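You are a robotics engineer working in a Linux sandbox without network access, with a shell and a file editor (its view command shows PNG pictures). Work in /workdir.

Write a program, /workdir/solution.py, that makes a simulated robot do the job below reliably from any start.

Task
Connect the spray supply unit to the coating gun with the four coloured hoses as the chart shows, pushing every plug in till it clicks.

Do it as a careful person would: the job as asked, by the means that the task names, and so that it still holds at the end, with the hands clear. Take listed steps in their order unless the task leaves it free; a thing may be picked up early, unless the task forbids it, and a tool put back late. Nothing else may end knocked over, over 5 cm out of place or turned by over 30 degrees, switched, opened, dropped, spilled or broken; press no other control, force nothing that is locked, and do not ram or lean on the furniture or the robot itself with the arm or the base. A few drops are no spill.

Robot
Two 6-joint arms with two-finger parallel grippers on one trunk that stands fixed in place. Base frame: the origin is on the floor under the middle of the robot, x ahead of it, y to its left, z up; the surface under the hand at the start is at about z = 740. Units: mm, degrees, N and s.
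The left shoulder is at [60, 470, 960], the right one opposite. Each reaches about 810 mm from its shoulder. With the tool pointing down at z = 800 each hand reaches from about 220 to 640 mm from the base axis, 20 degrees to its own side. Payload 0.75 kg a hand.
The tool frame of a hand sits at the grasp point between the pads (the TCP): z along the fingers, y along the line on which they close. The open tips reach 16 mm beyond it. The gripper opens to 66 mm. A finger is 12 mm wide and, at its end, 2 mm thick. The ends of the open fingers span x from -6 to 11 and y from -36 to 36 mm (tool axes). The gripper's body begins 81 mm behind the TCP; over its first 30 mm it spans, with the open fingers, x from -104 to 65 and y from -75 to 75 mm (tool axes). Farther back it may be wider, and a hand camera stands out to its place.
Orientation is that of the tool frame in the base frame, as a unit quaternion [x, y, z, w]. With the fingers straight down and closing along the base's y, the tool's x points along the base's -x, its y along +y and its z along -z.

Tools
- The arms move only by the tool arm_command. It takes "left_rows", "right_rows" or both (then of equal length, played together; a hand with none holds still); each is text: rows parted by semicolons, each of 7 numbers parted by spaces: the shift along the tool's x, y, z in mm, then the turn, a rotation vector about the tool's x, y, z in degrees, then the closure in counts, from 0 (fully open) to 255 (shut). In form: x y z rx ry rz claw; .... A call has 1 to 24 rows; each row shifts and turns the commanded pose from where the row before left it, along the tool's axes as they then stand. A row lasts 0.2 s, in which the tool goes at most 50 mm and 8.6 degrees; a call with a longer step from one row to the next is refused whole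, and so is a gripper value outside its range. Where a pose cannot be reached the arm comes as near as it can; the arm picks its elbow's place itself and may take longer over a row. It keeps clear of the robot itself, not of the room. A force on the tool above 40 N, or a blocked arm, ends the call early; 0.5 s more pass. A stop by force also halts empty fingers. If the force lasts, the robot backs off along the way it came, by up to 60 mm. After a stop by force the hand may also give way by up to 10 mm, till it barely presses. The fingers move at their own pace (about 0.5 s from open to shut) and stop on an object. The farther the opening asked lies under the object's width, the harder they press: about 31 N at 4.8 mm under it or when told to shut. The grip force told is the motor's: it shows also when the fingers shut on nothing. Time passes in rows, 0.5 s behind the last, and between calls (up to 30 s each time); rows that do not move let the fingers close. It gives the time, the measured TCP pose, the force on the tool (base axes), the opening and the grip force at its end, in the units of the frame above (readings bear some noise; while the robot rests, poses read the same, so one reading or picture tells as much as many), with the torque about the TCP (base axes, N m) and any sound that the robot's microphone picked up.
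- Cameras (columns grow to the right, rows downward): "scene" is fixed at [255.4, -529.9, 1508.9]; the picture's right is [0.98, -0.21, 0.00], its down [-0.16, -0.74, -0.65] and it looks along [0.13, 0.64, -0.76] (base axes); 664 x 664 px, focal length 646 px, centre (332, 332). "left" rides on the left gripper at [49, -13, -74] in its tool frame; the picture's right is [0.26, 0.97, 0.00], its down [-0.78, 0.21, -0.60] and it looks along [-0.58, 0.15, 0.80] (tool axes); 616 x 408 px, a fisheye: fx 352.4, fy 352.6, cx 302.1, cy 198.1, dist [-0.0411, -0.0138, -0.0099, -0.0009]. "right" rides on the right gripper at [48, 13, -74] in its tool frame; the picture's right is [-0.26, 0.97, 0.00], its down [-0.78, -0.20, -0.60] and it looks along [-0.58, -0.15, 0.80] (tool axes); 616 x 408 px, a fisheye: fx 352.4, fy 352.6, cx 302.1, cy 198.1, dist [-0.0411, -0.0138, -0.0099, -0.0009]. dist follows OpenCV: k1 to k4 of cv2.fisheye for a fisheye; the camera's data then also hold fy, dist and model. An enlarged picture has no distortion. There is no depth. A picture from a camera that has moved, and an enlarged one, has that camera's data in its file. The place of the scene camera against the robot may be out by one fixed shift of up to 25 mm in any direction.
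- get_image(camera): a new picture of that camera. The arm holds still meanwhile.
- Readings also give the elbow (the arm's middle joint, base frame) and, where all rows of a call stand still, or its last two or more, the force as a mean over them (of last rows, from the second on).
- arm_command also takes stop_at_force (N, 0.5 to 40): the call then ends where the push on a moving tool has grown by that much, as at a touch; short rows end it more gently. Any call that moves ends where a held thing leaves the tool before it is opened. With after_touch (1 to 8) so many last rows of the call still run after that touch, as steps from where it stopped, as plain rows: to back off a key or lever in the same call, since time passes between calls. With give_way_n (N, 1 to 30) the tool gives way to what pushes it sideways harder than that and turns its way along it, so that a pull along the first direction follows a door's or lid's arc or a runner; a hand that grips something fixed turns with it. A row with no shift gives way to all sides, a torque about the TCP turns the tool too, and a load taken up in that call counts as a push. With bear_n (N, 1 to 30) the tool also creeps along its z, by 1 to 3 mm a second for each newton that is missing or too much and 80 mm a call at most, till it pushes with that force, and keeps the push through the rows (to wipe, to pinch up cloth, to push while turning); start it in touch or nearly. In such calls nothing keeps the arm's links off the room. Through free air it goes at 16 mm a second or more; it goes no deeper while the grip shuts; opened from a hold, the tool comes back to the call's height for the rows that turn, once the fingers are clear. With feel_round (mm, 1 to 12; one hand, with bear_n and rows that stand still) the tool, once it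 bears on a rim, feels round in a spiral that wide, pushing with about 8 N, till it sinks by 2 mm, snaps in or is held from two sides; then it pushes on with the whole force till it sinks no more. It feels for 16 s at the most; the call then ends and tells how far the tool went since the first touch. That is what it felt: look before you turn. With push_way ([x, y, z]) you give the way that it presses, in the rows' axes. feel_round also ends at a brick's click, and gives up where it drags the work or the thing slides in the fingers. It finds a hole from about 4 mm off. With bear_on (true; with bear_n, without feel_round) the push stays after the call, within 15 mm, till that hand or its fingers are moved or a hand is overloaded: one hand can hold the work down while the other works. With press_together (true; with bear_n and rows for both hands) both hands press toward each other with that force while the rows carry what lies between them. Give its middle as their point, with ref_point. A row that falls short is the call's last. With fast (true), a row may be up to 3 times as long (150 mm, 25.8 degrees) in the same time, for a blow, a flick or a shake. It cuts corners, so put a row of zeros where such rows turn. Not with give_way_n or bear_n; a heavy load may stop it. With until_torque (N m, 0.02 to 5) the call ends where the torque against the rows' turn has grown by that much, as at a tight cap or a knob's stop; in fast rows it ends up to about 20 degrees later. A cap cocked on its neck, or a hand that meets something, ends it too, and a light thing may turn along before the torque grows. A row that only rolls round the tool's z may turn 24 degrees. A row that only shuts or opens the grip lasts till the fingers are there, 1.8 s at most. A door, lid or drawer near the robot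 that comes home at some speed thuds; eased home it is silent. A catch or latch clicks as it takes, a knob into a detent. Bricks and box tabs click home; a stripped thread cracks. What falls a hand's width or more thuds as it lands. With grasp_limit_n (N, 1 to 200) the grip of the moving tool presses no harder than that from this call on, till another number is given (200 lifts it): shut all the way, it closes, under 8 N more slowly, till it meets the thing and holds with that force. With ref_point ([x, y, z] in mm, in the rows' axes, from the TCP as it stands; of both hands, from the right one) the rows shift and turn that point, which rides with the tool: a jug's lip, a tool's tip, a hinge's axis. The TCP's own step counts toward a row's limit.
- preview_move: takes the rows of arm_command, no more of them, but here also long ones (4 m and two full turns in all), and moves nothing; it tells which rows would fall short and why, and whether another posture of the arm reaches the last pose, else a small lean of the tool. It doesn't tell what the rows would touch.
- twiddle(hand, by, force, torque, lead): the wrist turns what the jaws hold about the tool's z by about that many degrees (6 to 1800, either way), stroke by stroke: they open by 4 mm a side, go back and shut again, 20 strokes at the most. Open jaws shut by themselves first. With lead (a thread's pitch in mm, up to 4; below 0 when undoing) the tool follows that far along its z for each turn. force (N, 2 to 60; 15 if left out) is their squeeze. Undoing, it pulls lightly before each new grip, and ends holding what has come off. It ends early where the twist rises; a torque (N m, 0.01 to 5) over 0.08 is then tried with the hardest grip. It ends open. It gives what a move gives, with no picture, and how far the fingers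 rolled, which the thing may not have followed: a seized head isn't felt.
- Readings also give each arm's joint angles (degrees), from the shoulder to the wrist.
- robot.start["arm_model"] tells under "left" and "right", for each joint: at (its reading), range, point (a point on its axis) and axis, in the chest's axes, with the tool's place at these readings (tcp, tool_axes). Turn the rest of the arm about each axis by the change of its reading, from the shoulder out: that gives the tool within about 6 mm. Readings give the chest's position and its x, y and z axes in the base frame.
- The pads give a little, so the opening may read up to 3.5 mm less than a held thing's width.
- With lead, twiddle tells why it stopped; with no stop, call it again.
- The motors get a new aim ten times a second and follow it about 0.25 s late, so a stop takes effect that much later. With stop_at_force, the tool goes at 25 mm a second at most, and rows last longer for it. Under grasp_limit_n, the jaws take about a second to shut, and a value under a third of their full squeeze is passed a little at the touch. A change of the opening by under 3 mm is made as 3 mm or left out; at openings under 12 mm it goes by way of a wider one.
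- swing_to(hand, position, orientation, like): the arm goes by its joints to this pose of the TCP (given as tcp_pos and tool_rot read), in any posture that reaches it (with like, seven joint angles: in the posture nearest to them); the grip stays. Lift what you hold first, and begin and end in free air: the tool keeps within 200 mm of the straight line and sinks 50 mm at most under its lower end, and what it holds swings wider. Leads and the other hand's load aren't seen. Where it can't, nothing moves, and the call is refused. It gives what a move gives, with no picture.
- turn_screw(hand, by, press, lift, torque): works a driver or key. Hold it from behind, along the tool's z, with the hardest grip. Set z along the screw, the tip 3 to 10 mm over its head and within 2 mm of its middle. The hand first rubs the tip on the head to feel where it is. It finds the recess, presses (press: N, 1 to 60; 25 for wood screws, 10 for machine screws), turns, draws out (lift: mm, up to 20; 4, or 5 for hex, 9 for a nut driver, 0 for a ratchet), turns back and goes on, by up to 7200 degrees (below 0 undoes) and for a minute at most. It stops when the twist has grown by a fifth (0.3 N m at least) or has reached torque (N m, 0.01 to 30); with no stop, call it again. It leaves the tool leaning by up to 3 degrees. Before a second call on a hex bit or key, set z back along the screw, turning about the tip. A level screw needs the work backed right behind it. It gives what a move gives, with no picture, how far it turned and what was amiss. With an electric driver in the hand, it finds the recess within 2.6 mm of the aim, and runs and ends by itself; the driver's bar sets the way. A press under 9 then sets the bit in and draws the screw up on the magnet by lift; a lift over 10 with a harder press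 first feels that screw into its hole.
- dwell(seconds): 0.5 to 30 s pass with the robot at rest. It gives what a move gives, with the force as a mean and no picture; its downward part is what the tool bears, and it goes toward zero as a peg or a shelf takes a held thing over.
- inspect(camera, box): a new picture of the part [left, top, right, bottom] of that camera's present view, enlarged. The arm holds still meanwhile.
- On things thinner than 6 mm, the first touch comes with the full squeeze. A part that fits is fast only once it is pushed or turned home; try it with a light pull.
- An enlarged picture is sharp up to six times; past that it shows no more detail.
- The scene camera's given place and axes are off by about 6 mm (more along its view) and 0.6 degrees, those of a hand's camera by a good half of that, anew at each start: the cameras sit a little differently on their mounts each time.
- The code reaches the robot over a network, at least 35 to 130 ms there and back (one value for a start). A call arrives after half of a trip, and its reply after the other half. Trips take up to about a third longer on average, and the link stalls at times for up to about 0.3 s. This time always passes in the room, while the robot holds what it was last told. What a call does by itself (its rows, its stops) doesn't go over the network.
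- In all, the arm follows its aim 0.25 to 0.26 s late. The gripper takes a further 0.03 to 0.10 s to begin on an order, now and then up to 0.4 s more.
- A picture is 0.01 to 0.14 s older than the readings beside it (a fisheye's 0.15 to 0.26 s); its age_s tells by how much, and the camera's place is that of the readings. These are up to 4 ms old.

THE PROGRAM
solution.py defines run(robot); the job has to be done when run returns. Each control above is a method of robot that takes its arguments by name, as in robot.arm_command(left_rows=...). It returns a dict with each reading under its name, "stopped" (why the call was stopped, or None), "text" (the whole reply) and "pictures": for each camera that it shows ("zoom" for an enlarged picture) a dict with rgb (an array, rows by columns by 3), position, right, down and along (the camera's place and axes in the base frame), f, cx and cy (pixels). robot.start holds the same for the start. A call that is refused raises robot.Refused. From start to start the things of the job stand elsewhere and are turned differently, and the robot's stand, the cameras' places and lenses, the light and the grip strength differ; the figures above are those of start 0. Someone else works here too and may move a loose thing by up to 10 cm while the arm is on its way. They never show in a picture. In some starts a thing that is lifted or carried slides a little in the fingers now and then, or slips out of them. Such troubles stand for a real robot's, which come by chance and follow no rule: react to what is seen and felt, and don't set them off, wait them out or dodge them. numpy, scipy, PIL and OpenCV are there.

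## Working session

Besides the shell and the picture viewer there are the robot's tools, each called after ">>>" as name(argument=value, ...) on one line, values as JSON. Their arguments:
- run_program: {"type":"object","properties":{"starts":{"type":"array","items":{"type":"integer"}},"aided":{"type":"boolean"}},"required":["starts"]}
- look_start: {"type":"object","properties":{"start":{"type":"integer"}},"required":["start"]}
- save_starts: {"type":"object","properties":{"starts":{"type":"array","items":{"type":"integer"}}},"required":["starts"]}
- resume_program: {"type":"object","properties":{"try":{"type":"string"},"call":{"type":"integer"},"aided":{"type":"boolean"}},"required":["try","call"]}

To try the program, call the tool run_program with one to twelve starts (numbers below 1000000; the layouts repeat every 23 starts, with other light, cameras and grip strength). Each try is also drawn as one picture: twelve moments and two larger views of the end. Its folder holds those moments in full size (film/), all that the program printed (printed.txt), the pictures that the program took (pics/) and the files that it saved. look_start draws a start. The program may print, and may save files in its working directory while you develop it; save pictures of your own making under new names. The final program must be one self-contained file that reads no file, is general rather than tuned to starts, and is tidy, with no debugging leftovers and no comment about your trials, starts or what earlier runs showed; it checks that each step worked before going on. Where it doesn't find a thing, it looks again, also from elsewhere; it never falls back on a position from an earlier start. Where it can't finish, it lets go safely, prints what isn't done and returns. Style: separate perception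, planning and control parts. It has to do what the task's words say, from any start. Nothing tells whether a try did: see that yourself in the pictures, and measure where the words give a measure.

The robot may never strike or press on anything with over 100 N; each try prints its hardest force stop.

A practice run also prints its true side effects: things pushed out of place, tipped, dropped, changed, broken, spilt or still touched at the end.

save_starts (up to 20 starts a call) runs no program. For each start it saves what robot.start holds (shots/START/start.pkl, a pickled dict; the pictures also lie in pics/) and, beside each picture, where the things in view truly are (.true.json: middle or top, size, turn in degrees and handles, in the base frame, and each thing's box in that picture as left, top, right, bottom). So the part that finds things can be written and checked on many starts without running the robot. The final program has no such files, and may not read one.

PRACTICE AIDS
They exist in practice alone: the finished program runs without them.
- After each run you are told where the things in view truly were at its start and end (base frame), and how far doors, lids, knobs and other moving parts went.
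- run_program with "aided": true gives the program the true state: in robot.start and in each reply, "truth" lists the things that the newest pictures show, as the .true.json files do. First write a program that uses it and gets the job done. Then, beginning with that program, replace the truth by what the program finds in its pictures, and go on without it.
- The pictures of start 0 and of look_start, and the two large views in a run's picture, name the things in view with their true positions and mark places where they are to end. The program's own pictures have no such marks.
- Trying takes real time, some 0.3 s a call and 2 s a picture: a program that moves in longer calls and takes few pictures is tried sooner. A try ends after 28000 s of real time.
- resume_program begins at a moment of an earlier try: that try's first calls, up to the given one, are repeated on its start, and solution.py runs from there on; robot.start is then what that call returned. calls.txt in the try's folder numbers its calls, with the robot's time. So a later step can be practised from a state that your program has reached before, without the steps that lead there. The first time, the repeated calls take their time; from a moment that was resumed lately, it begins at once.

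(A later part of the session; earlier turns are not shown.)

```bash
cd /workdir && cat parts/20_plan.py
```

```text
# ======================================================================================================
# Planning
# ======================================================================================================

def tool_axes(yaw, pitch, roll=0.0):
    """The tool's orientation. At yaw 0 a held plug points ahead; pitch leans the fingertips that way."""
    angles = np.stack(np.broadcast_arrays(yaw, roll, np.negative(pitch)), -1)
    return Rotation.from_euler('ZXY', angles, degrees=True).as_matrix() * [-1, 1, -1]


def body_room(hands):
    """How far the hand stays from where the robot would stop it to spare its own stand."""
    stand = Box(np.array([-400, -700, 0.0]), np.array([125, 700, 810.0]))
    return (stand.distance(hands.place(np.array([[-16, 0, -117.0], [-12, 0, -39]]))) - [128, 95]).min(-1)


class Chain:
    """The joints of one arm."""
    MOVING = [0, 1, 3, 4, 5, 6]
    MARGIN = np.array([8, 5, 8, 8, 8, 4])
    LONGEST_REACH = 580.0  # from the shoulder to the wrist; farther out, friction swamps the force reading
    SHORTEST_REACH = 205.0
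    HAND_LENGTH = 200.0

    def __init__(self, start, side):
        model = start['arm_model'][side]
        chest = Pose(np.array(start['chest position'], float), np.array(start['chest axes'], float).T)
        self.side = side
        self.outward = 1 if side == 'left' else -1
        self.rest = np.array(model['at'], float)[self.MOVING]
        self.limits = np.array(model['range'], float)[self.MOVING]
        self.points = chest.place(np.array(model['point'], float)[self.MOVING])
        self.axes = unit_vector(np.array(model['axis'], float)[self.MOVING] @ chest.R.T)
        self.tool = chest @ Pose(np.array(model['tcp'], float),
                                 Rotation.from_matrix(np.transpose(model['tool_axes'])).as_matrix())
        self.shoulder = np.array([60, self.outward * 470, 960.0])
        self.limits[4, 0] = 7  # a straight wrist has no hold on the tool's way
        self.given = self

    def corrected(self, errors):
        """The chain as it truly is: errors holds those of the six joints' zeros, and the tool's shift and turn."""
        true = copy.copy(self.given)
        true.rest = self.given.rest - errors[:6]
        true.tool = self.given.tool @ Pose(errors[6:9], turn(errors[9:]))
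        return true

    def forward(self, joints):
        """The tool's pose, and how it changes with each joint."""
        link, axes, points = Pose(np.zeros(3)), [], []
        for axis, point, angle in zip(self.axes, self.points, np.radians(joints - self.rest)):
            axes.append(link.R @ axis)
            points.append(link.place(point))
            swing = cv2.Rodrigues(axis * angle)[0]
            link = link @ Pose(point - swing @ point, swing)
        tool = link @ self.tool
        return tool, np.hstack([np.cross(axes, tool.p - np.array(points)), self.HAND_LENGTH * np.array(axes)]).T

    def solve(self, pose, joints):
        """The joint angles for a pose, nearest to the given ones, and by how much they miss it."""
        for _ in range(25):
            tool, slopes = self.forward(joints)
            error = np.r_[pose.p - tool.p, self.HAND_LENGTH * cv2.Rodrigues(pose.R @ tool.R.T)[0].ravel()]
            miss = np.linalg.norm(error)
            if miss < 0.01:
                break
            step = slopes.T @ np.linalg.solve(slopes @ slopes.T + min(4 * miss, 400) * np.eye(6), error)
            joints = joints + np.degrees(step) * min(1, 0.3 / np.abs(step).max())
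        return joints, miss

    def angles(self, pose):
        """Yaw, pitch and roll of the tool, with the yaw in the range that this wrist can turn through."""
        yaw, roll, pitch = Rotation.from_matrix(pose.R * [-1, 1, -1]).as_euler('ZXY', degrees=True)
        lowest = -180 - 40 * self.outward
        return np.array([(yaw - lowest) % 360 + lowest, -pitch, roll])

    def between(self, start, end, stride):
        """Poses from start to end, at most a stride and 7 degrees apart."""
        first, last = self.angles(start), self.angles(end)
        count = int(max(np.linalg.norm(end.p - start.p) / stride, np.abs(last - first).sum() / 7)) + 1
        return [Pose(start.p + (end.p - start.p) * part, tool_axes(*(first + (last - first) * part)))
                for part in np.arange(1, count + 1) / count]

    def stretch(self, pose):
        return np.linalg.norm(pose.p - self.HAND_LENGTH * pose.R[..., 2] - self.shoulder, axis=-1)

    def strain(self, hands):
        """A cost for poses near the ends of the arm's range."""
        stretch = self.stretch(hands)
        return (0.04 * np.clip(stretch - 525, 0, None) + 0.1 * np.clip(30 - body_room(hands), 0, None)
                + 100 * ((stretch > self.LONGEST_REACH - 5) | (stretch < self.SHORTEST_REACH) | (body_room(hands) < 3)))

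    def reaches(self, pose):
        if not self.SHORTEST_REACH < self.stretch(pose) < self.LONGEST_REACH:
            return False
        joints = self.rest
        for waypoint in self.between(self.tool, pose, 1e3)[::-6][::-1]:
            joints, miss = self.solve(waypoint, joints)
        return (miss < 1 and body_room(self.given.forward(joints)[0]) > 12
                and np.all((joints > self.limits[:, 0] + self.MARGIN) & (joints < self.limits[:, 1] - self.MARGIN)))


def hand_points(opening):
    """Points on the fingers, the rail, the camera and the motor, in the tool frame."""
    parts = [grid([-26, 0, 26], np.linspace(-76, 76, 17), [-72, -102]),
             grid([-45, -70, -95, -120], [-30, 0, 30], [-90, -140]),
             grid([45, 68], [-28, 0, 28], [-68, -100]),
             grid([-42, 42], [-42, 42], [-130, -165, -200])]
    for height in (0, 4, 9, 16, 24, 34, 44, 54, 64, 74):
        rise = min(height, 64)
        outer = opening / 2 + 2 + min(0.44 * height, 25)
        parts.append(grid(np.linspace(TIP_X[0] - 1 - 0.38 * rise, TIP_X[1] + 1 + 0.34 * rise, 3),
                          [-outer, -opening / 2, opening / 2, outer], [TIP_Z - height]))
    return np.vstack(parts)


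def clearance(hands, opening, boxes):
    """How far the hand stays from the boxes, in each of a stack of poses. Errors grow from the tips up."""
    points = hand_points(opening)
    doubt = 0.03 * (TIP_Z - points[:, 2])
    placed = hands.place(points)
    return np.min([np.full(len(placed), 100.0)] + [(box.distance(placed) - doubt).min(-1) for box in boxes], axis=0)


def stacked(poses):
    return Pose(np.array([pose.p for pose in poses]), np.array([pose.R for pose in poses]))


def backed(hand, by):
    return hand.shifted(-by * hand.R[:, 2])


def viewpoint(chain, mount, target, distance, ways, boxes):
    """The first pose of these (yaw, pitch) that the arm reaches, with the target between the fingers; or None."""
    for yaw, pitch in ways:
        axes = tool_axes(yaw, pitch)
        hand = Pose(target - axes @ mount.place(distance * Z_AXIS), axes)
        if hand.p[2] > TABLE + 70 and clearance(stacked([hand]), FULL_OPENING, boxes) > 20 and chain.reaches(hand):
            return hand
    return None


def inward(chain, pitch, yaws=(0, 15, 30, 45, 60)):
    """Ways to look at something from the front, turning ever more to the other arm's side."""
    return [(-yaw * chain.outward, pitch + lean) for yaw in yaws for lean in (0, 12, -12, 24)]


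def downward(heading):
    """Ways to look down at something, the steepest first, turned as near as may be to the heading."""
    return sorted(itertools.product(range(-120, 121, 30), (-10, 2, 14, 26)),
                  key=lambda way: way[1] + 0.1 * abs(way[0] - heading))


def route(chain, start, goal, opening, boxes):
    """Waypoints from start to goal: straight if they are close, otherwise up, over and down."""
    wanted = min(12, clearance(stacked([start, goal]), opening, boxes).min() - 1)
    near = np.linalg.norm(goal.p - start.p) < 60 and np.abs(chain.angles(goal) - chain.angles(start)).max() < 30
    for height in [0] * int(near) + [TABLE + 100, TABLE + 130, TABLE + 160]:
        ends = [end.shifted(-unit_vector(end.R[:, 2] - Z_AXIS) * 1.03 * max(height - end.p[2], 0)) for end in (start, goal)]
        stops = [start, *ends, goal]
        path = [pose for a, b in zip(stops, stops[1:]) for pose in chain.between(a, b, 12)]
        if clearance(stacked(path), opening, boxes).min() >= wanted:
            break
    return [stop for stop, last in zip(stops[1:], stops) if stop is goal or np.linalg.norm(stop.p - last.p) > 1]


def plug_box(socket):
    return Box(socket - [SEAT + PLUG_HALF, HEX_RADIUS, HEX_RADIUS], socket + [0, HEX_RADIUS, HEX_RADIUS])


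@dataclass(frozen=True)
class Grasp:
    """A way to take a lying plug: by its hexagon, or by its hose right behind the ferrule."""
    skew: float
    pitch: float
    roll: float
    along: float
    opening: float

    @property
    def on_hose(self):
        return self.along < -PLUG_HALF

    @property
    def width(self):
        return 8.0 if self.on_hose else 18.0

    @cached_property
    def hand(self):
        """The hand's pose in the plug's frame as the fingers meet it, with their tips just over the table."""
        axes = tool_axes(self.skew, self.pitch, self.roll)
        pad = np.array([np.mean(TIP_X), 0, TIP_Z])
        corners = grid(TIP_X, [-self.width / 2 - 1, self.width / 2 + 1], [TIP_Z]) - pad
        depth = ((corners @ axes.T)[:, 2].min() + 7.8) / -axes[2, 2]
        return Pose(self.along * X_AXIS - axes @ (pad - depth * Z_AXIS), axes)

    @cached_property
    def depth(self):
        return TIP_Z - self.hand.local(self.along * X_AXIS)[2]

    @cached_property
    def upright(self):
        """The hand's pose in the plug's frame once the plug lies square in the fingers, and they stand level."""
        hand = replace(self, skew=180 * (self.skew == 180)).hand
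        return Pose(np.zeros(3), turn([-np.degrees(np.arctan(hand.R[2, 1] / hand.R[1, 1])), 0, 0])) @ hand

    @property
    def rise(self):
        """How much farther back a rolled hand has to stay while its fingers are open."""
        return (self.opening - self.width) / 2 * np.tan(np.radians(abs(self.roll)))


def either_way(*values):
    return sorted({sign * value for value in values for sign in (1, -1)})


USUAL_GRASP = Grasp(0, 26, 0, -3, 28)
PLUGGING_GRASPS = [Grasp(*values) for values in itertools.product(
    either_way(0, 10, 20), (22, 15, 30, 38), either_way(0, 10, 18), (-3, -7, 2), (28, 22))]
SHIFTING_GRASPS = [Grasp(*values) for values in itertools.chain(
    itertools.product((0, 15, -15, 180), either_way(0, 15), either_way(0, 15, 25), either_way(0, 7), (26, 22)),
    itertools.product((0, 15, -15, 180), either_way(0, 15), either_way(0, 20, 30, 38), (-31,), (15,)))]


def grasp_costs(grasps, plug, obstacles, boxes):
    """The hand's pose for each grasp, and a cost that grows with the risk of missing or of touching something."""
    level = lying(plug.p, plug.heading)
    hands = level @ stacked([backed(grasp.hand, grasp.rise) for grasp in grasps])
    costs = np.array([abs(grasp.skew) % 180 * (0.3 if grasp.opening < 25 else 0.12) + 0.08 * abs(grasp.roll)
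                      + 2 * max((3 if grasp.on_hose else 5.5) - grasp.depth, 0) ** 2 + (grasp.opening < 25) + 2 * (grasp.skew == 180)
                      + 3 * grasp.on_hose for grasp in grasps])
    openings = np.array([grasp.opening for grasp in grasps])
    for opening in set(openings):
        some = openings == opening
        chosen = Pose(hands.p[some], hands.R[some])
        room = clearance(chosen, opening, boxes)
        costs[some] += 0.25 * np.clip(7 - room, 0, None) ** 2
        local = np.einsum('gpi,gij->gpj', obstacles - chosen.p[:, None], chosen.R)
        local[..., 1] = np.abs(local[..., 1])
        normals, offsets = (np.delete(part, 1, 0) for part in finger_planes(opening, 1, 1.0))
        costs[some] += 0.5 * (offsets - local @ normals.T).min(-1, initial=3).clip(0).sum(1)
    return hands, costs


def slide_free(plug, grasp, obstacles):
    """The shift along its axis that takes a plug from under a hose that lies across it, before it is lifted."""
    level = lying(plug.p, plug.heading)
    along, across, _ = level.local(obstacles).T
    for slide, low, high in ((-35, grasp.along + 8, 45), (45, grasp.along - 40, grasp.along + 8)):
        sides = np.sign(across[(low < along) & (along < high) & (np.abs(np.abs(across) - 15) < 7)])
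        if min((sides > 0).sum(), (sides < 0).sum()) > 5:
            return slide * level.R[:, 0]
    return np.zeros(3)


def plugging_pose(grip, socket, roll, short=0.0, lean=(0, 0)):
    """The hand's pose that holds the plug in the socket, or so much short of it; grip is the hand in the plug's frame.

    A plug jams when it is a few degrees askew. Its tip is raised a little, since the push will lower it;
    lean raises it further and turns it to the left.
    """
    axes = turn([0, -2 - lean[0], lean[1]])
    return Pose(socket - short * X_AXIS, axes) @ Pose(-SEAT * X_AXIS, turn([roll, 0, 0])) @ grip


def best_roll(chain, grip, socket, boxes):
    """The roll about the plug's axis that suits the arm best for plugging, and its cost."""
    upright = -chain.angles(grip)[2]
    leans = np.arange(-40, 41, 5.0)
    hands = stacked([plugging_pose(grip, socket, upright + lean) for lean in leans])
    costs = 0.0015 * leans ** 2 + 1.3 * chain.strain(hands) + 0.25 * np.clip(5 - clearance(hands, 24, boxes), 0, None) ** 2
    return upright + leans[costs.argmin()], costs.min()


@dataclass(frozen=True, eq=False)
class Plan:
    side: str
    grasp: Grasp
    hand: Pose
    cost: float
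    plugs_in: bool


def cheapest(chain, grasps, hands, costs, plugs_in):
    costs = costs + chain.strain(hands)
    return [Plan(chain.side, grasps[k], Pose(hands.p[k], hands.R[k]), costs[k], plugs_in)
            for k in np.argsort(costs)[:150] if costs[k] < 80]


def plugging_plans(chain, plug, obstacles, socket, boxes):
    """Grasps with which this arm might take the plug and push it into the socket."""
    hands, costs = grasp_costs(PLUGGING_GRASPS, plug, obstacles, boxes)
    plugging = {}
    for k, grasp in enumerate(PLUGGING_GRASPS):
        key = grasp.pitch, grasp.along
        if key not in plugging:
            held = replace(grasp, skew=0, pitch=grasp.pitch - plug.tilt, roll=0)
            plugging[key] = (best_roll(chain, held.hand, socket, boxes)[1] + 0.06 * abs(held.pitch - 22)
                             + 0.15 * abs(held.along + 3))
        costs[k] += plugging[key]
    return cheapest(chain, PLUGGING_GRASPS, hands, costs, True)


def shifting_plans(chain, plug, obstacles, boxes):
    """Grasps with which this arm might move the plug to a better place."""
    hands, costs = grasp_costs(SHIFTING_GRASPS, plug, obstacles, boxes)
    costs += [0.05 * abs(grasp.pitch) + 0.1 * abs(grasp.along) * (not grasp.on_hose) for grasp in SHIFTING_GRASPS]
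    return cheapest(chain, SHIFTING_GRASPS, hands, costs, False)


@dataclass(eq=False)
class Link:
    """One end of a hose, and the socket that it belongs in."""
    colour: str
    unit: str
    index: int
    socket: np.ndarray
    place: np.ndarray  # where its plug was last seen, or is first looked for
    other: 'Link' = None
    under: set = field(default_factory=set)  # the links whose hoses lie across this end's way
    plug: Pose = None
    done: bool = False
    tries: int = 0
    shifts: int = 0
    handicaps: dict = field(default_factory=lambda: {'left': 0.0, 'right': 0.0})

    def __str__(self):
        return f'{self.colour} hose to socket {self.index + 1} of the {self.unit} unit'

    @property
    def outward(self):
        return OUTWARD[self.unit]

    @property
    def in_socket(self):
        return self.plug is not None and self.plug.p[2] > SOCKET_Z - 15

    @property
    def exposed(self):
        """Whether the plug lies so far out that it may be pushed off the table, or too close to the robot."""
        return self.place[0] < max(self.socket[0] - 190, 262)

    @property
    def rest(self):
        """Where the plug comes to lie when the other end of its hose is plugged in first."""
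        return np.array([self.place[0], self.other.socket[1] + self.outward * HOSE_REACH, TABLE + HEX_RADIUS])

    def beyond(self, places):
        """How far outward of the socket the places lie."""
        return self.outward * (places[..., 1] - self.socket[1])

    def drag_other(self):
        """Notes that this end has been moved, and the other one with it."""
        if not self.other.done:
            place = self.other.place * [1, 0, 1] + (self.place[1] - self.outward * (HOSE_LENGTH + 2 * PLUG_HALF)) * Y_AXIS
            self.other.plug, self.other.place = None, self.other.rest if self.done else place

    def covers(self, place):
        """Whether the hose, once plugged in, hangs over the place."""
        angles = np.radians(np.arange(0, 91, 10))
        bow = self.socket[:2] - np.c_[36 + 165 * np.sin(angles), self.outward * 130 * (1 - np.cos(angles))]
        return np.linalg.norm(bow - place[:2], axis=1).min() < 45


def urgency(link):
    """Hoses near the table's edge go first, before others can sweep them off it, and are finished at once."""
    return 300 - link.place[0] if link.other.done else -min(link.place[0], link.other.place[0])


def awkwardness(link, links):
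    """A cost for beginning a hose with this end. The other end is better pulled along than pushed, and left in the open."""
    far = link.other
    pushed = far.beyond(far.rest) - far.beyond(far.place)
    covered = sum(each.covers(place) for each in links if each.done for place in (link.place, far.rest))
    return (80 if far.exposed else 0.5 * max(pushed, 0)) + 0.15 * max(-pushed, 0) + 120 * covered + 0.3 * link.place[0]


def lateness(link, links):
    """The link with the least lateness goes next. An end that is lifted from under a loose hose would drag that along."""
    cost = -max(urgency(each) for each in links if not each.done and (each is link or link in each.under))
    cost += 1000 * any(not each.done for each in link.under) + 150 * max(link.tries - link.shifts - 1, 0)
    return cost + 0.01 * awkwardness(link, links)


def plan_spot(chains, carrier, link, grasp, least, view, boxes):
    """A clear place that the carrier reaches with the link's plug, and from which an arm can plug it in; or None.

    The place lies well away from the table's edge, and if possible at least so far beyond the socket.
    """
    plug, socket = link.plug, link.socket
    heading = link.outward * np.clip((link.outward * plug.heading + 90) % 360 - 90, 55, 90)
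    places = grid(socket[0] - np.arange(70, 170, 15), plug.p[1] + np.arange(-220, 221, 20), [TABLE + HEX_RADIUS])
    points = places[:, None] + grid(np.arange(-30, 31, 4), np.arange(-24, 25, 4), [-3]) @ turn([0, 0, heading]).T
    covered = np.max([sample(image, view.project(points)) for image in view.colours.values()], axis=0)
    beyond = link.beyond(places)
    costs = (60 * np.where(view.shows(points), covered, 0.12).mean(1) + 0.015 * np.linalg.norm(places - plug.p, axis=1)
             + 0.1 * np.clip(beyond - max(link.beyond(plug.p), least + 40), 0, None) + 0.05 * np.clip(least - beyond, 0, None)
             + 0.06 * np.clip(socket[0] - 130 - places[:, 0], 0, None)
             + link.other.done * 0.3 * np.clip(np.linalg.norm(places - link.other.socket, axis=1) - 440, 0, None))
    spots = [lying(place, heading) for place in places]
    hands, next_hands = (stacked([spot @ hand for spot in spots]) for hand in (grasp.upright, USUAL_GRASP.hand))
    costs += carrier.strain(hands) + 100 * (clearance(hands, grasp.opening, boxes) < 10)
    pluggers = [chain for chain in chains if best_roll(chain, USUAL_GRASP.hand, socket, [])[1] < 50]
    costs += np.min([chain.strain(next_hands) for chain in pluggers or chains], axis=0).clip(0, 20)
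    costs += 0.3 * np.clip(15 - clearance(next_hands, USUAL_GRASP.opening, boxes), 0, None)
    for k in np.argsort(costs)[:80]:
        hand = spots[k] @ grasp.upright
        if costs[k] < 100 and carrier.reaches(hand) and carrier.reaches(backed(hand, 70)):
            return spots[k]
    return None
```

```bash
cd /workdir && cat parts/30_arm.py parts/90_dev.py
```

```text
# ======================================================================================================
# Control
# ======================================================================================================

class Setback(Exception):
    """A step did not work out."""


def pose_in(reply, side):
    return Pose(np.array(reply[f'{side}_tcp_pos'], float), Rotation.from_quat(reply[f'{side}_tool_rot']).as_matrix())


def camera_in(picture):
    axes = np.transpose([picture['right'], picture['down'], picture['along']])
    return Pose(np.array(picture['position'], float), Rotation.from_matrix(axes).as_matrix())


class Lags:
    """How far each joint trails its command: by a sag, and by friction against the way it last went."""

    def __init__(self):
        self.values = np.array([[0, -0.45, 0.05, 0, 0, 0], [0.22, 1.15, 0.5, 0.22, 0.22, 0.2]]).T
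        self.doubts = np.tile(np.diag([0.3, 0.15]) ** 2, (6, 1, 1))

    def expected(self, ways):
        return self.values[:, 0] + ways * self.values[:, 1]

    def learn(self, seen, ways, travel):
        """A Kalman filter for each joint."""
        self.doubts += np.diag([0.02, 0.008]) ** 2 * (1 + travel / 3)
        for k in np.flatnonzero(ways):
            slope = np.array([1, ways[k]])
            gain = self.doubts[k] @ slope / (slope @ self.doubts[k] @ slope + 0.1 ** 2)
            self.values[k] += gain * np.clip(seen[k] - slope @ self.values[k], -1, 1)
            self.doubts[k] -= np.outer(gain, slope @ self.doubts[k])
        self.values[:, 1] = self.values[:, 1].clip(0.05)


class Arm:
    """One arm with its gripper and camera. Poses are the true ones, as far as the bench knows them."""
    STIFFNESS = np.array([2.8, 2.8, 2.8, 1.5, 2.4, 2.8])  # of the joints, in N m per degree

    def __init__(self, robot, side, bench):
        self.robot, self.side, self.bench = robot, side, bench
        self.lags = Lags()
        self.sounds = []
        self.take_in(robot.start)
        self.command, self.asked_opening = self.read, FULL_OPENING
        self.given_mount = self.mount = self.read.inverse() @ camera_in(robot.start['pictures'][side])
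        self.cast = colour_cast(View(robot.start['pictures'][side], self.read, self.mount, self.opening))

    @property
    def chain(self):
        return self.bench.chains[self.side]

    @property
    def pose(self):
        return self.chain.forward(self.joints)[0]

    def command_for(self, joints):
        return self.chain.given.forward(joints)[0]

    def take_in(self, reply):
        self.read = pose_in(reply, self.side)
        self.joints = self.chain.given.solve(self.read, np.array(reply[f'{self.side}_joint angles'])[Chain.MOVING])[0]
        self.opening = reply[f'{self.side}_opening']
        self.force = np.array(reply[f'{self.side}_force'])
        self.stopped = reply['stopped']
        self.sounds += re.findall(r'heard: (.*)', reply['text'])

    def view_of(self, picture):
        joints = self.chain.given.solve(camera_in(picture) @ self.given_mount.inverse(), self.joints)[0]
        return View(picture, self.chain.forward(joints)[0], self.mount, self.opening, joints, self.cast)

    def look(self, points=None):
        """A new picture; with points, an enlarged one of the part that holds them."""
        if points is None:
            return self.view_of(self.robot.get_image(camera=self.side)['pictures'][self.side])
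        whole = View(self.robot.start['pictures'][self.side], self.pose, self.mount, self.opening)
        pixels = whole.project(points)
        half = np.clip(np.ptp(pixels, axis=0).max() / 2 + 4, 52, whole.size.min() / 2 - 1)
        middle = np.clip((pixels.min(0) + pixels.max(0)) / 2, half, whole.size - half)
        box = [int(value) for value in (*(middle - half), *(middle + half))]
        return self.view_of(self.robot.inspect(camera=self.side, box=box)['pictures']['zoom'])

    def rows(self, start, commands, longest=45.0, widest=8.3):
        claw = round(255 * (1 - self.asked_opening / FULL_OPENING))
        rows = []
        for before, command in zip([start, *commands], commands):
            step = before.inverse() @ command
            count = int(max(np.linalg.norm(step.p) / longest, np.linalg.norm(turn_of(step.R)) / widest)) + 1
            part = turn_of(step.R) / count
            rows += [' '.join(f'{value:.3f}' for value in (*step.p @ turn(k * part) / count, *part)) + f' {claw}'
                     for k in range(count)]
        return rows

    def send(self, commands):
        """Commands these poses, a row each, and holds the last for one more."""
        rows, self.command = self.rows(self.command, [*commands, commands[-1]]), commands[-1]
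        for first in range(0, len(rows), 24):
            self.take_in(self.robot.arm_command(**{f'{self.side}_rows': ';'.join(rows[first:first + 24])}))
            if self.stopped:
                self.command = self.read
                return

    def course(self, stops, stride):
        """The commands that take the hand through these poses: each joint is led by as much as it is going to trail.

        Also returns each joint's last angle, and how far it goes since it last turns back.
        """
        stops, joints = [self.pose, *stops], self.joints
        runs, commands = np.zeros(6), []
        for pose in (pose for a, b in zip(stops, stops[1:]) for pose in self.chain.between(a, b, stride)):
            last, (joints, _) = joints, self.chain.solve(pose, joints)
            step = joints - last
            runs = np.where(step * runs >= 0, runs + step, np.where(np.abs(step) > 0.04, step, runs))
            commands.append(self.command_for(joints + self.lags.expected(np.sign(runs) * (np.abs(runs) > 0.04))))
        return commands, joints, runs

    def can_go(self, *stops):
        """Whether the robot would let the hand get to the last of these poses."""
        commands = self.course(stops, 60.0)[0]
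        rows = self.rows(self.command, commands[::-(len(commands) // 20 + 1)][::-1], 500, 90)
        return not re.search(rf'row {len(rows)}\b', self.robot.preview_move(**{f'{self.side}_rows': ';'.join(rows)})['text'])

    def move(self, *stops, stride=30.0):
        before = self.joints
        commands, joints, runs = self.course(stops, stride)
        self.send(commands)
        if self.stopped:
            raise Setback(f'the {self.side} arm was stopped: {self.stopped}')
        ways = np.sign(runs) * (np.abs(runs) > 0.04)
        seen = self.chain.given.solve(self.command, joints)[0] - self.joints
        if np.abs(seen - self.lags.expected(ways)).max() > 2.5:
            self.relax()
            if np.linalg.norm(self.pose.p - stops[-1].p) > 25:
                raise Setback(f'the {self.side} arm did not get to its place')
            return
        moved, direct = self.joints - before, np.abs(joints - before - runs) < 0.01
        went = np.where(direct & (np.abs(moved) > 0.06), np.sign(moved), ways * (direct | (np.abs(runs) > 0.5)))
        self.lags.learn(seen, went, np.abs(moved).sum())

    def reach(self, pose, within, point=np.zeros(3)):
        """Goes slowly to the pose, and corrects till the point (in the tool frame) is that near its place."""
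        for _ in range(4):
            self.move(pose, stride=10.0)
            miss = np.linalg.norm(self.pose.place(point) - pose.place(point))
            if miss < within:
                return
        if miss > within + 3:
            raise Setback(f'the {self.side} arm did not get to its place')

    def push(self, pose, point, force):
        """Aims at the pose, pushes the point (in the tool frame) ahead with the force for a moment, and eases off."""
        joints = self.chain.solve(pose, self.joints)[0]
        slopes = self.chain.forward(joints)[1]
        ways = np.clip(3000 * np.linalg.pinv(slopes)[:, 0], -1, 1) * np.sign(force)
        levers = slopes[0] + np.cross(slopes[3:].T, pose.R @ point)[:, 0] / Chain.HAND_LENGTH
        pressing = self.command_for(joints + self.lags.expected(ways) + levers / 1000 * force / self.STIFFNESS)
        self.send([pressing] * 4 + [self.command_for(joints + self.lags.expected(0))])

    def travel(self, goal, boxes):
        self.move(*route(self.chain, self.pose, goal, max(self.opening, self.asked_opening), boxes))

    def grip(self, opening):
        self.asked_opening = opening
        self.send([self.command] * 2)

    def relax(self):
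        """Takes the push off the joints."""
        self.send([self.command_for(self.joints + self.lags.expected(0))])

    def anchor(self):
        """Gives the robot the present command as an absolute pose, since a hard contact may have changed its own."""
        with suppress(self.robot.Refused):
            self.take_in(self.robot.swing_to(hand=self.side, position=self.command.p.tolist(),
                                             orientation=Rotation.from_matrix(self.command.R).as_quat().tolist(),
                                             like=np.insert(self.joints, 2, 0).tolist()))

    def heard(self, sound):
        return any(sound in each for each in self.sounds)


# ---- development hooks
import pickle, time, traceback, os
np.set_printoptions(suppress=True, precision=1, linewidth=200)
_log = open('log.txt', 'w', buffering=1)
_S = dict(n=0, truth=None, t=0, calls=0)
def LOG(*a): print('%5.1f #%d' % (_S['t'], _S['calls']), *a, file=_log)
def _dots(im, uv, col=(255, 0, 255), r=1.2):
    for u in np.reshape(uv, (-1, 2)):
        if np.abs(u).max() < 5000: cv2.circle(im, (int(round(u[0] * 16)), int(round(u[1] * 16))), int(r * 16), col, -1, cv2.LINE_AA, 4)
    return im
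def _im(v):
    if '_dbg' not in v.picture:
        v.picture['_dbg'] = v.picture['rgb'][..., ::-1].copy()
    return v.picture['_dbg']
def _save(v): cv2.imwrite('v%03d.jpg' % v.picture.get('_n', 0), _im(v)[::-1, ::-1])
def _tr(v, colour, p):
    t = v.picture.get('_truth')
    if isinstance(t, dict): t = t.get('things', t)
    c = [o for o in t or [] if o['name'] == colour + ' hose plug']
    if not c: return ''
    o = min(c, key=lambda o: np.linalg.norm(np.array(o['centre']) - p))
    return 'TRUE %s yaw %s tilt %s ERR %s' % (o['centre'], o['yaw'] + 90, o['tilt'], p - o['centre'])
def _wrap(owner, name, after=None, before=None):
    get = owner.__getitem__ if isinstance(owner, dict) else lambda n: getattr(owner, n)
    f = get(name)
    def g(*a, **k):
        if before: before(*a, **k)
        r = f(*a, **k)
        if after: after(r, *a, **k)
        return r
    if isinstance(owner, dict): owner[name] = g
    else: setattr(owner, name, g)
def _plug(r, v, colour, prior, *a):
    p, su, ma = r; loc = v.hand.inverse() @ p
    LOG('  fit_plug v%d' % v.picture.get('_n', 0), colour, p.p, 'head %.1f tilt %.1f' % (p.heading, np.degrees(np.arcsin(p.R[2, 0]))), 'moved', p.p - prior.p, 'inhand', loc.p, 'pitch %.1f sup %.2f match %.2f' % (np.degrees(np.arcsin(loc.R[2, 0])), su, ma), _tr(v, colour, p.p))
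    _dots(_im(v), v.project(p.place(plug_outline(v, p)[:, :3]))); _save(v)
def _plugs(r, v, colour, *a):
    for p, m in r:
        LOG('  found v%d' % v.picture.get('_n', 0), colour, p.p, 'head %.0f match %.2f' % (p.heading, m), _tr(v, colour, p.p))
        _dots(_im(v), v.project(p.place(np.array([[x, 0, 0.] for x in (0, 10, 20, 25, 30)]))), (0, 255, 255))
    _save(v)
def _ring(r, v, guess, radius, spread, *a):
    if spread[0] == 6: LOG('  fit_ring v%d' % v.picture.get('_n', 0), r[0], 'guess', guess, 'sup %.2f' % r[1])
    v.picture['_sup'] = max(v.picture.get('_sup', 0), r[1]); _S['sup'] = v.picture['_sup']
    if spread[0] < 6 and r[1] < v.picture['_sup']: return
    _dots(_im(v), v.project(arc(r[0], radius, Y_AXIS, Z_AXIS, np.arange(0, 360, 15))[:, :3]), (255, 0, 0)); _save(v)
def _rings(r, v, *a):
    _dots(_im(v), v.project(r), (0, 255, 0), 2); _save(v)
def _clut(r, v, *a):
    _dots(_im(v), v.project(r), (0, 128, 255), .6); _save(v)
_G = globals()
_wrap(_G, 'fit_plug', _plug); _wrap(_G, 'find_plugs', _plugs); _wrap(_G, 'fit_ring', _ring); _wrap(_G, 'find_rings', _rings); _wrap(_G, 'clutter', _clut)
_wrap(_G, 'socket_row', lambda r, v, u: LOG('  row', u, np.reshape(r, (-1, 3))[:, :2].ravel()))
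_wrap(_G, 'measure_mount', lambda r, v: LOG('  mount', r.p))
_wrap(_G, 'find_in_socket', _plugs); _wrap(_G, 'stand_out', lambda r, v, c, s, *a: LOG('  stand_out', c, '%.1f' % r))
_wrap(_G, 'likeness', lambda r, *a: _S.setdefault('lk', []).append(round(float(r), 2))); _wrap(_G, 'read_column', lambda r, *a: LOG('  column', r and {k: int(v) for k, v in r.items()}, _S.pop('lk')))
_wrap(_G, 'chart_fields', lambda r, *a: LOG('  fields', [(c, p.mean((0, 1))) for c, p in r.items()]))
_wrap(_G, 'plan_spot', lambda r, *a: LOG('  spot', r and (r.p, r.heading)))
_wrap(Bench, 'add_rings', lambda r, b, *a: LOG('  bench', b.middles, a[0], a[3], 'off', b.chains[a[0]].given.rest - b.chains[a[0]].rest, (b.chains[a[0]].given.tool.inverse() @ b.chains[a[0]].tool).p))
def _mv(r, arm, *stops, **k):
    g = stops[-1]
    LOG(' ', arm.side[0], 'move', g.p, arm.chain.angles(g), 'err', arm.pose.p - g.p, turn_of(arm.pose.R @ g.R.T), 'F', arm.force, 'open', arm.opening)
_wrap(Arm, 'move', _mv)
def _push(r, arm, g, pt, f):
    q = arm.chain.solve(g, arm.joints)[0]; h = _S.get('home') or g
    LOG(' ', arm.side[0], 'push', f, 'off', arm.pose.p - h.p, turn_of(arm.pose.R @ h.R.T), 'dq', np.round(10 * (arm.joints - q)), 'F', arm.force, arm.sounds, arm.stopped or '')
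_wrap(Arm, 'push', _push)
_wrap(Arm, 'can_go', lambda r, arm, *s: r or LOG('  CANNOT GO', arm.side, s[-1].p, arm.chain.angles(s[-1]), _S['text'][:230]))
_raw = open('raw.txt', 'w', buffering=1)
def _take(r, arm, reply):
    if not hasattr(arm, 'command'): return
    c = arm.chain.given.solve(arm.command, arm.joints)[0]; sl = arm.chain.forward(arm.joints)[1]
    arm.tau = sl.T @ np.r_[arm.force / 1000, np.array(reply[arm.side + '_moment']) / Chain.HAND_LENGTH]
    arm.dq = c - arm.joints
    _raw.write(' '.join([str(_S['calls']), '01'[arm.side == 'right'], '01'[bool(arm.stopped)]] + ['%.3f' % x for x in (*arm.joints, *arm.dq, *arm.tau, *arm.force)]) + '\n')
_wrap(Arm, 'take_in', _take)
_wrap(Arm, 'grip', lambda r, arm, o: LOG(' ', arm.side[0], 'grip', o, arm.opening))
_wrap(Arm, 'relax', lambda r, arm: LOG(' ', arm.side[0], 'relax', arm.pose.p, arm.force))
def _look(v, arm, *a):
    v.picture['_cast'] = v.cast
    pickle.dump(({k: x for k, x in v.picture.items() if k not in ('_dbg', 'rgb')}, v.hand.p, v.hand.R, v.mount.p, v.mount.R, v.opening, arm.side, {k: m for k, m in arm.bench.middles.items()}), open('v%03d.pkl' % v.picture['_n'], 'wb'))
    cv2.imwrite('r%03d.png' % v.picture['_n'], v.picture['rgb'][..., ::-1]); _save(v)
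_wrap(Arm, 'look', _look)
_wrap(Job, 'plan', lambda r, j, l, o, *a: LOG('  plan', r.side, r.grasp, 'cost %.1f' % r.cost, r.plugs_in, len(o)))
_wrap(Job, 'connect', before=lambda j, l, s: LOG('CONNECT', l, l.tries, 'PRESHIFT' * bool(s)))
_wrap(_G, 'crossings', lambda r, *a: LOG('  crossings', r))
_wrap(_G, 'slide_free', lambda r, *a: r.any() and LOG('  SLIDE', r))
_wrap(Arm, 'anchor', before=lambda arm: _S.update(before=arm.read.p), after=lambda r, arm: np.linalg.norm(arm.read.p - _S['before']) > 2 and LOG('  anchor moved', arm.read.p - _S['before']))
_wrap(Job, 'push_home', before=lambda j, arm, grip, socket, roll: _S.update(home=plugging_pose(grip, socket, roll)) or LOG('  PUSH socket', socket, 'sup %.2f' % _S.get('sup', 0), 'vs bench', socket - min((l.socket for l in j.links), key=lambda s: np.linalg.norm(s - socket)), 'roll %.0f' % roll, 'grip', grip.p, arm.chain.angles(grip)))
_print = print
class _Cut(BaseException): pass
def print(*a, **k):
    _print(*a, **k)
    if 'file' not in k:
        LOG('PRINT', *a); _S['prints'] = _S.get('prints', 0) + 1
def _enc(o):
    if isinstance(o, _Robot): return ('@robot',)
    if isinstance(o, Bench) and _S.get('inb'): return ('@bench',)
    if isinstance(o, View): return None
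    if isinstance(o, Chain): return ('@chain', o.side, o.rest, o.tool.p, o.tool.R)
    if type(o).__name__ in _G and type(o) is _G[type(o).__name__] and type(o).__module__ == Pose.__module__:
        return ('@obj', type(o).__name__, {k: _enc(v) for k, v in o.__dict__.items() if k not in ('sightings', 'other', 'under')})
    if isinstance(o, dict): return {k: _enc(v) for k, v in o.items()}
    if isinstance(o, list): return [_enc(v) for v in o]
    return o
def _dec(o, robot):
    if isinstance(o, tuple) and o and isinstance(o[0], str):
        if o[0] == '@robot': return robot
        if o[0] == '@chain':
            c = Chain(robot.start, o[1]).corrected(np.zeros(12)); c.rest = o[2]; c.tool = Pose(o[3], o[4]); return c
        if o[0] == '@obj':
            x = object.__new__(_G[o[1]]); x.__dict__.update({k: _dec(v, robot) for k, v in o[2].items()}); return x
    if isinstance(o, dict): return {k: _dec(v, robot) for k, v in o.items()}
    if isinstance(o, list): return [_dec(v, robot) for v in o]
    return o
def _dump(name):
    def f(job, *a):
        pickle.dump((name, _enc(job), _enc(list(a)), dict(_S, truth=None, home=None)), open('s%03d.pkl' % _S['calls'], 'wb'))
    return f
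for _n in ('connect', 'push_home'): _wrap(Job, _n, before=_dump(_n))
def _load(robot, folder, call):
    name, job, args, S = pickle.load(open(f'/workdir/runs/{folder}/s{call:03d}.pkl', 'rb'))
    robot.start = pickle.load(open(f'/workdir/runs/{folder}/start.pkl', 'rb'))
    _S.update(calls=S['calls'], t=S['t'])
    job = _dec(job, robot); args = _dec(args, robot); job.bench.sightings = []
    for arm in job.arms.values(): arm.bench = job.bench
    for a, b in zip(job.links[::2], job.links[1::2]): a.other, b.other, a.under, b.under = b, a, set(), set()
    return job, [job.arms[a.side] if isinstance(a, Arm) else next(l for l in job.links if str(l) == str(a)) if isinstance(a, Link) else a for a in args]
class _Robot:
    def __init__(s, r): s._r = r; s.start = r.start; s.Refused = r.Refused
    def __getattr__(s, name):
        def f(**k):
            if _S.get('prints', 0) >= MAXPRINT or time.time() - _S['t0'] > MAXTIME: raise _Cut()
            t = time.time()
            r = getattr(s._r, name)(**k); _S['calls'] += 1; _S['t'] = r.get('t', _S['t'])
            _T[name] = _T.get(name, np.zeros(2)) + [1, time.time() - t]
            for p in (r.get('pictures') or {}).values():
                p['_n'] = _S['calls']; p['_truth'] = r.get('truth')
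            _S['text'] = r['text']; h = re.findall(r'heard: .*', r['text'])
            if h or r.get('stopped'): LOG('   ', h, r.get('stopped'))
            return r
        return f
_run = run; _T = {}
MAXPRINT, MAXTIME = 6, 2300
def run(robot):
    _S['t0'] = time.time(); robot = _Robot(robot)
    try:
        if 'experiment' in _G: experiment(robot)
        else: _run(robot)
    except _Cut: _print('CUT')
    except Exception: _print(traceback.format_exc())
    if 'arm_model' in robot.start: pickle.dump({k: v for k, v in robot.start.items()}, open('start.pkl', 'wb'))
    _print('real %.0f s from %s, sim %.0f s, %d calls' % (time.time() - _S['t0'], time.strftime('%H:%M:%S', time.gmtime(_S['t0'])), _S['t'], _S['calls']), _T)
```

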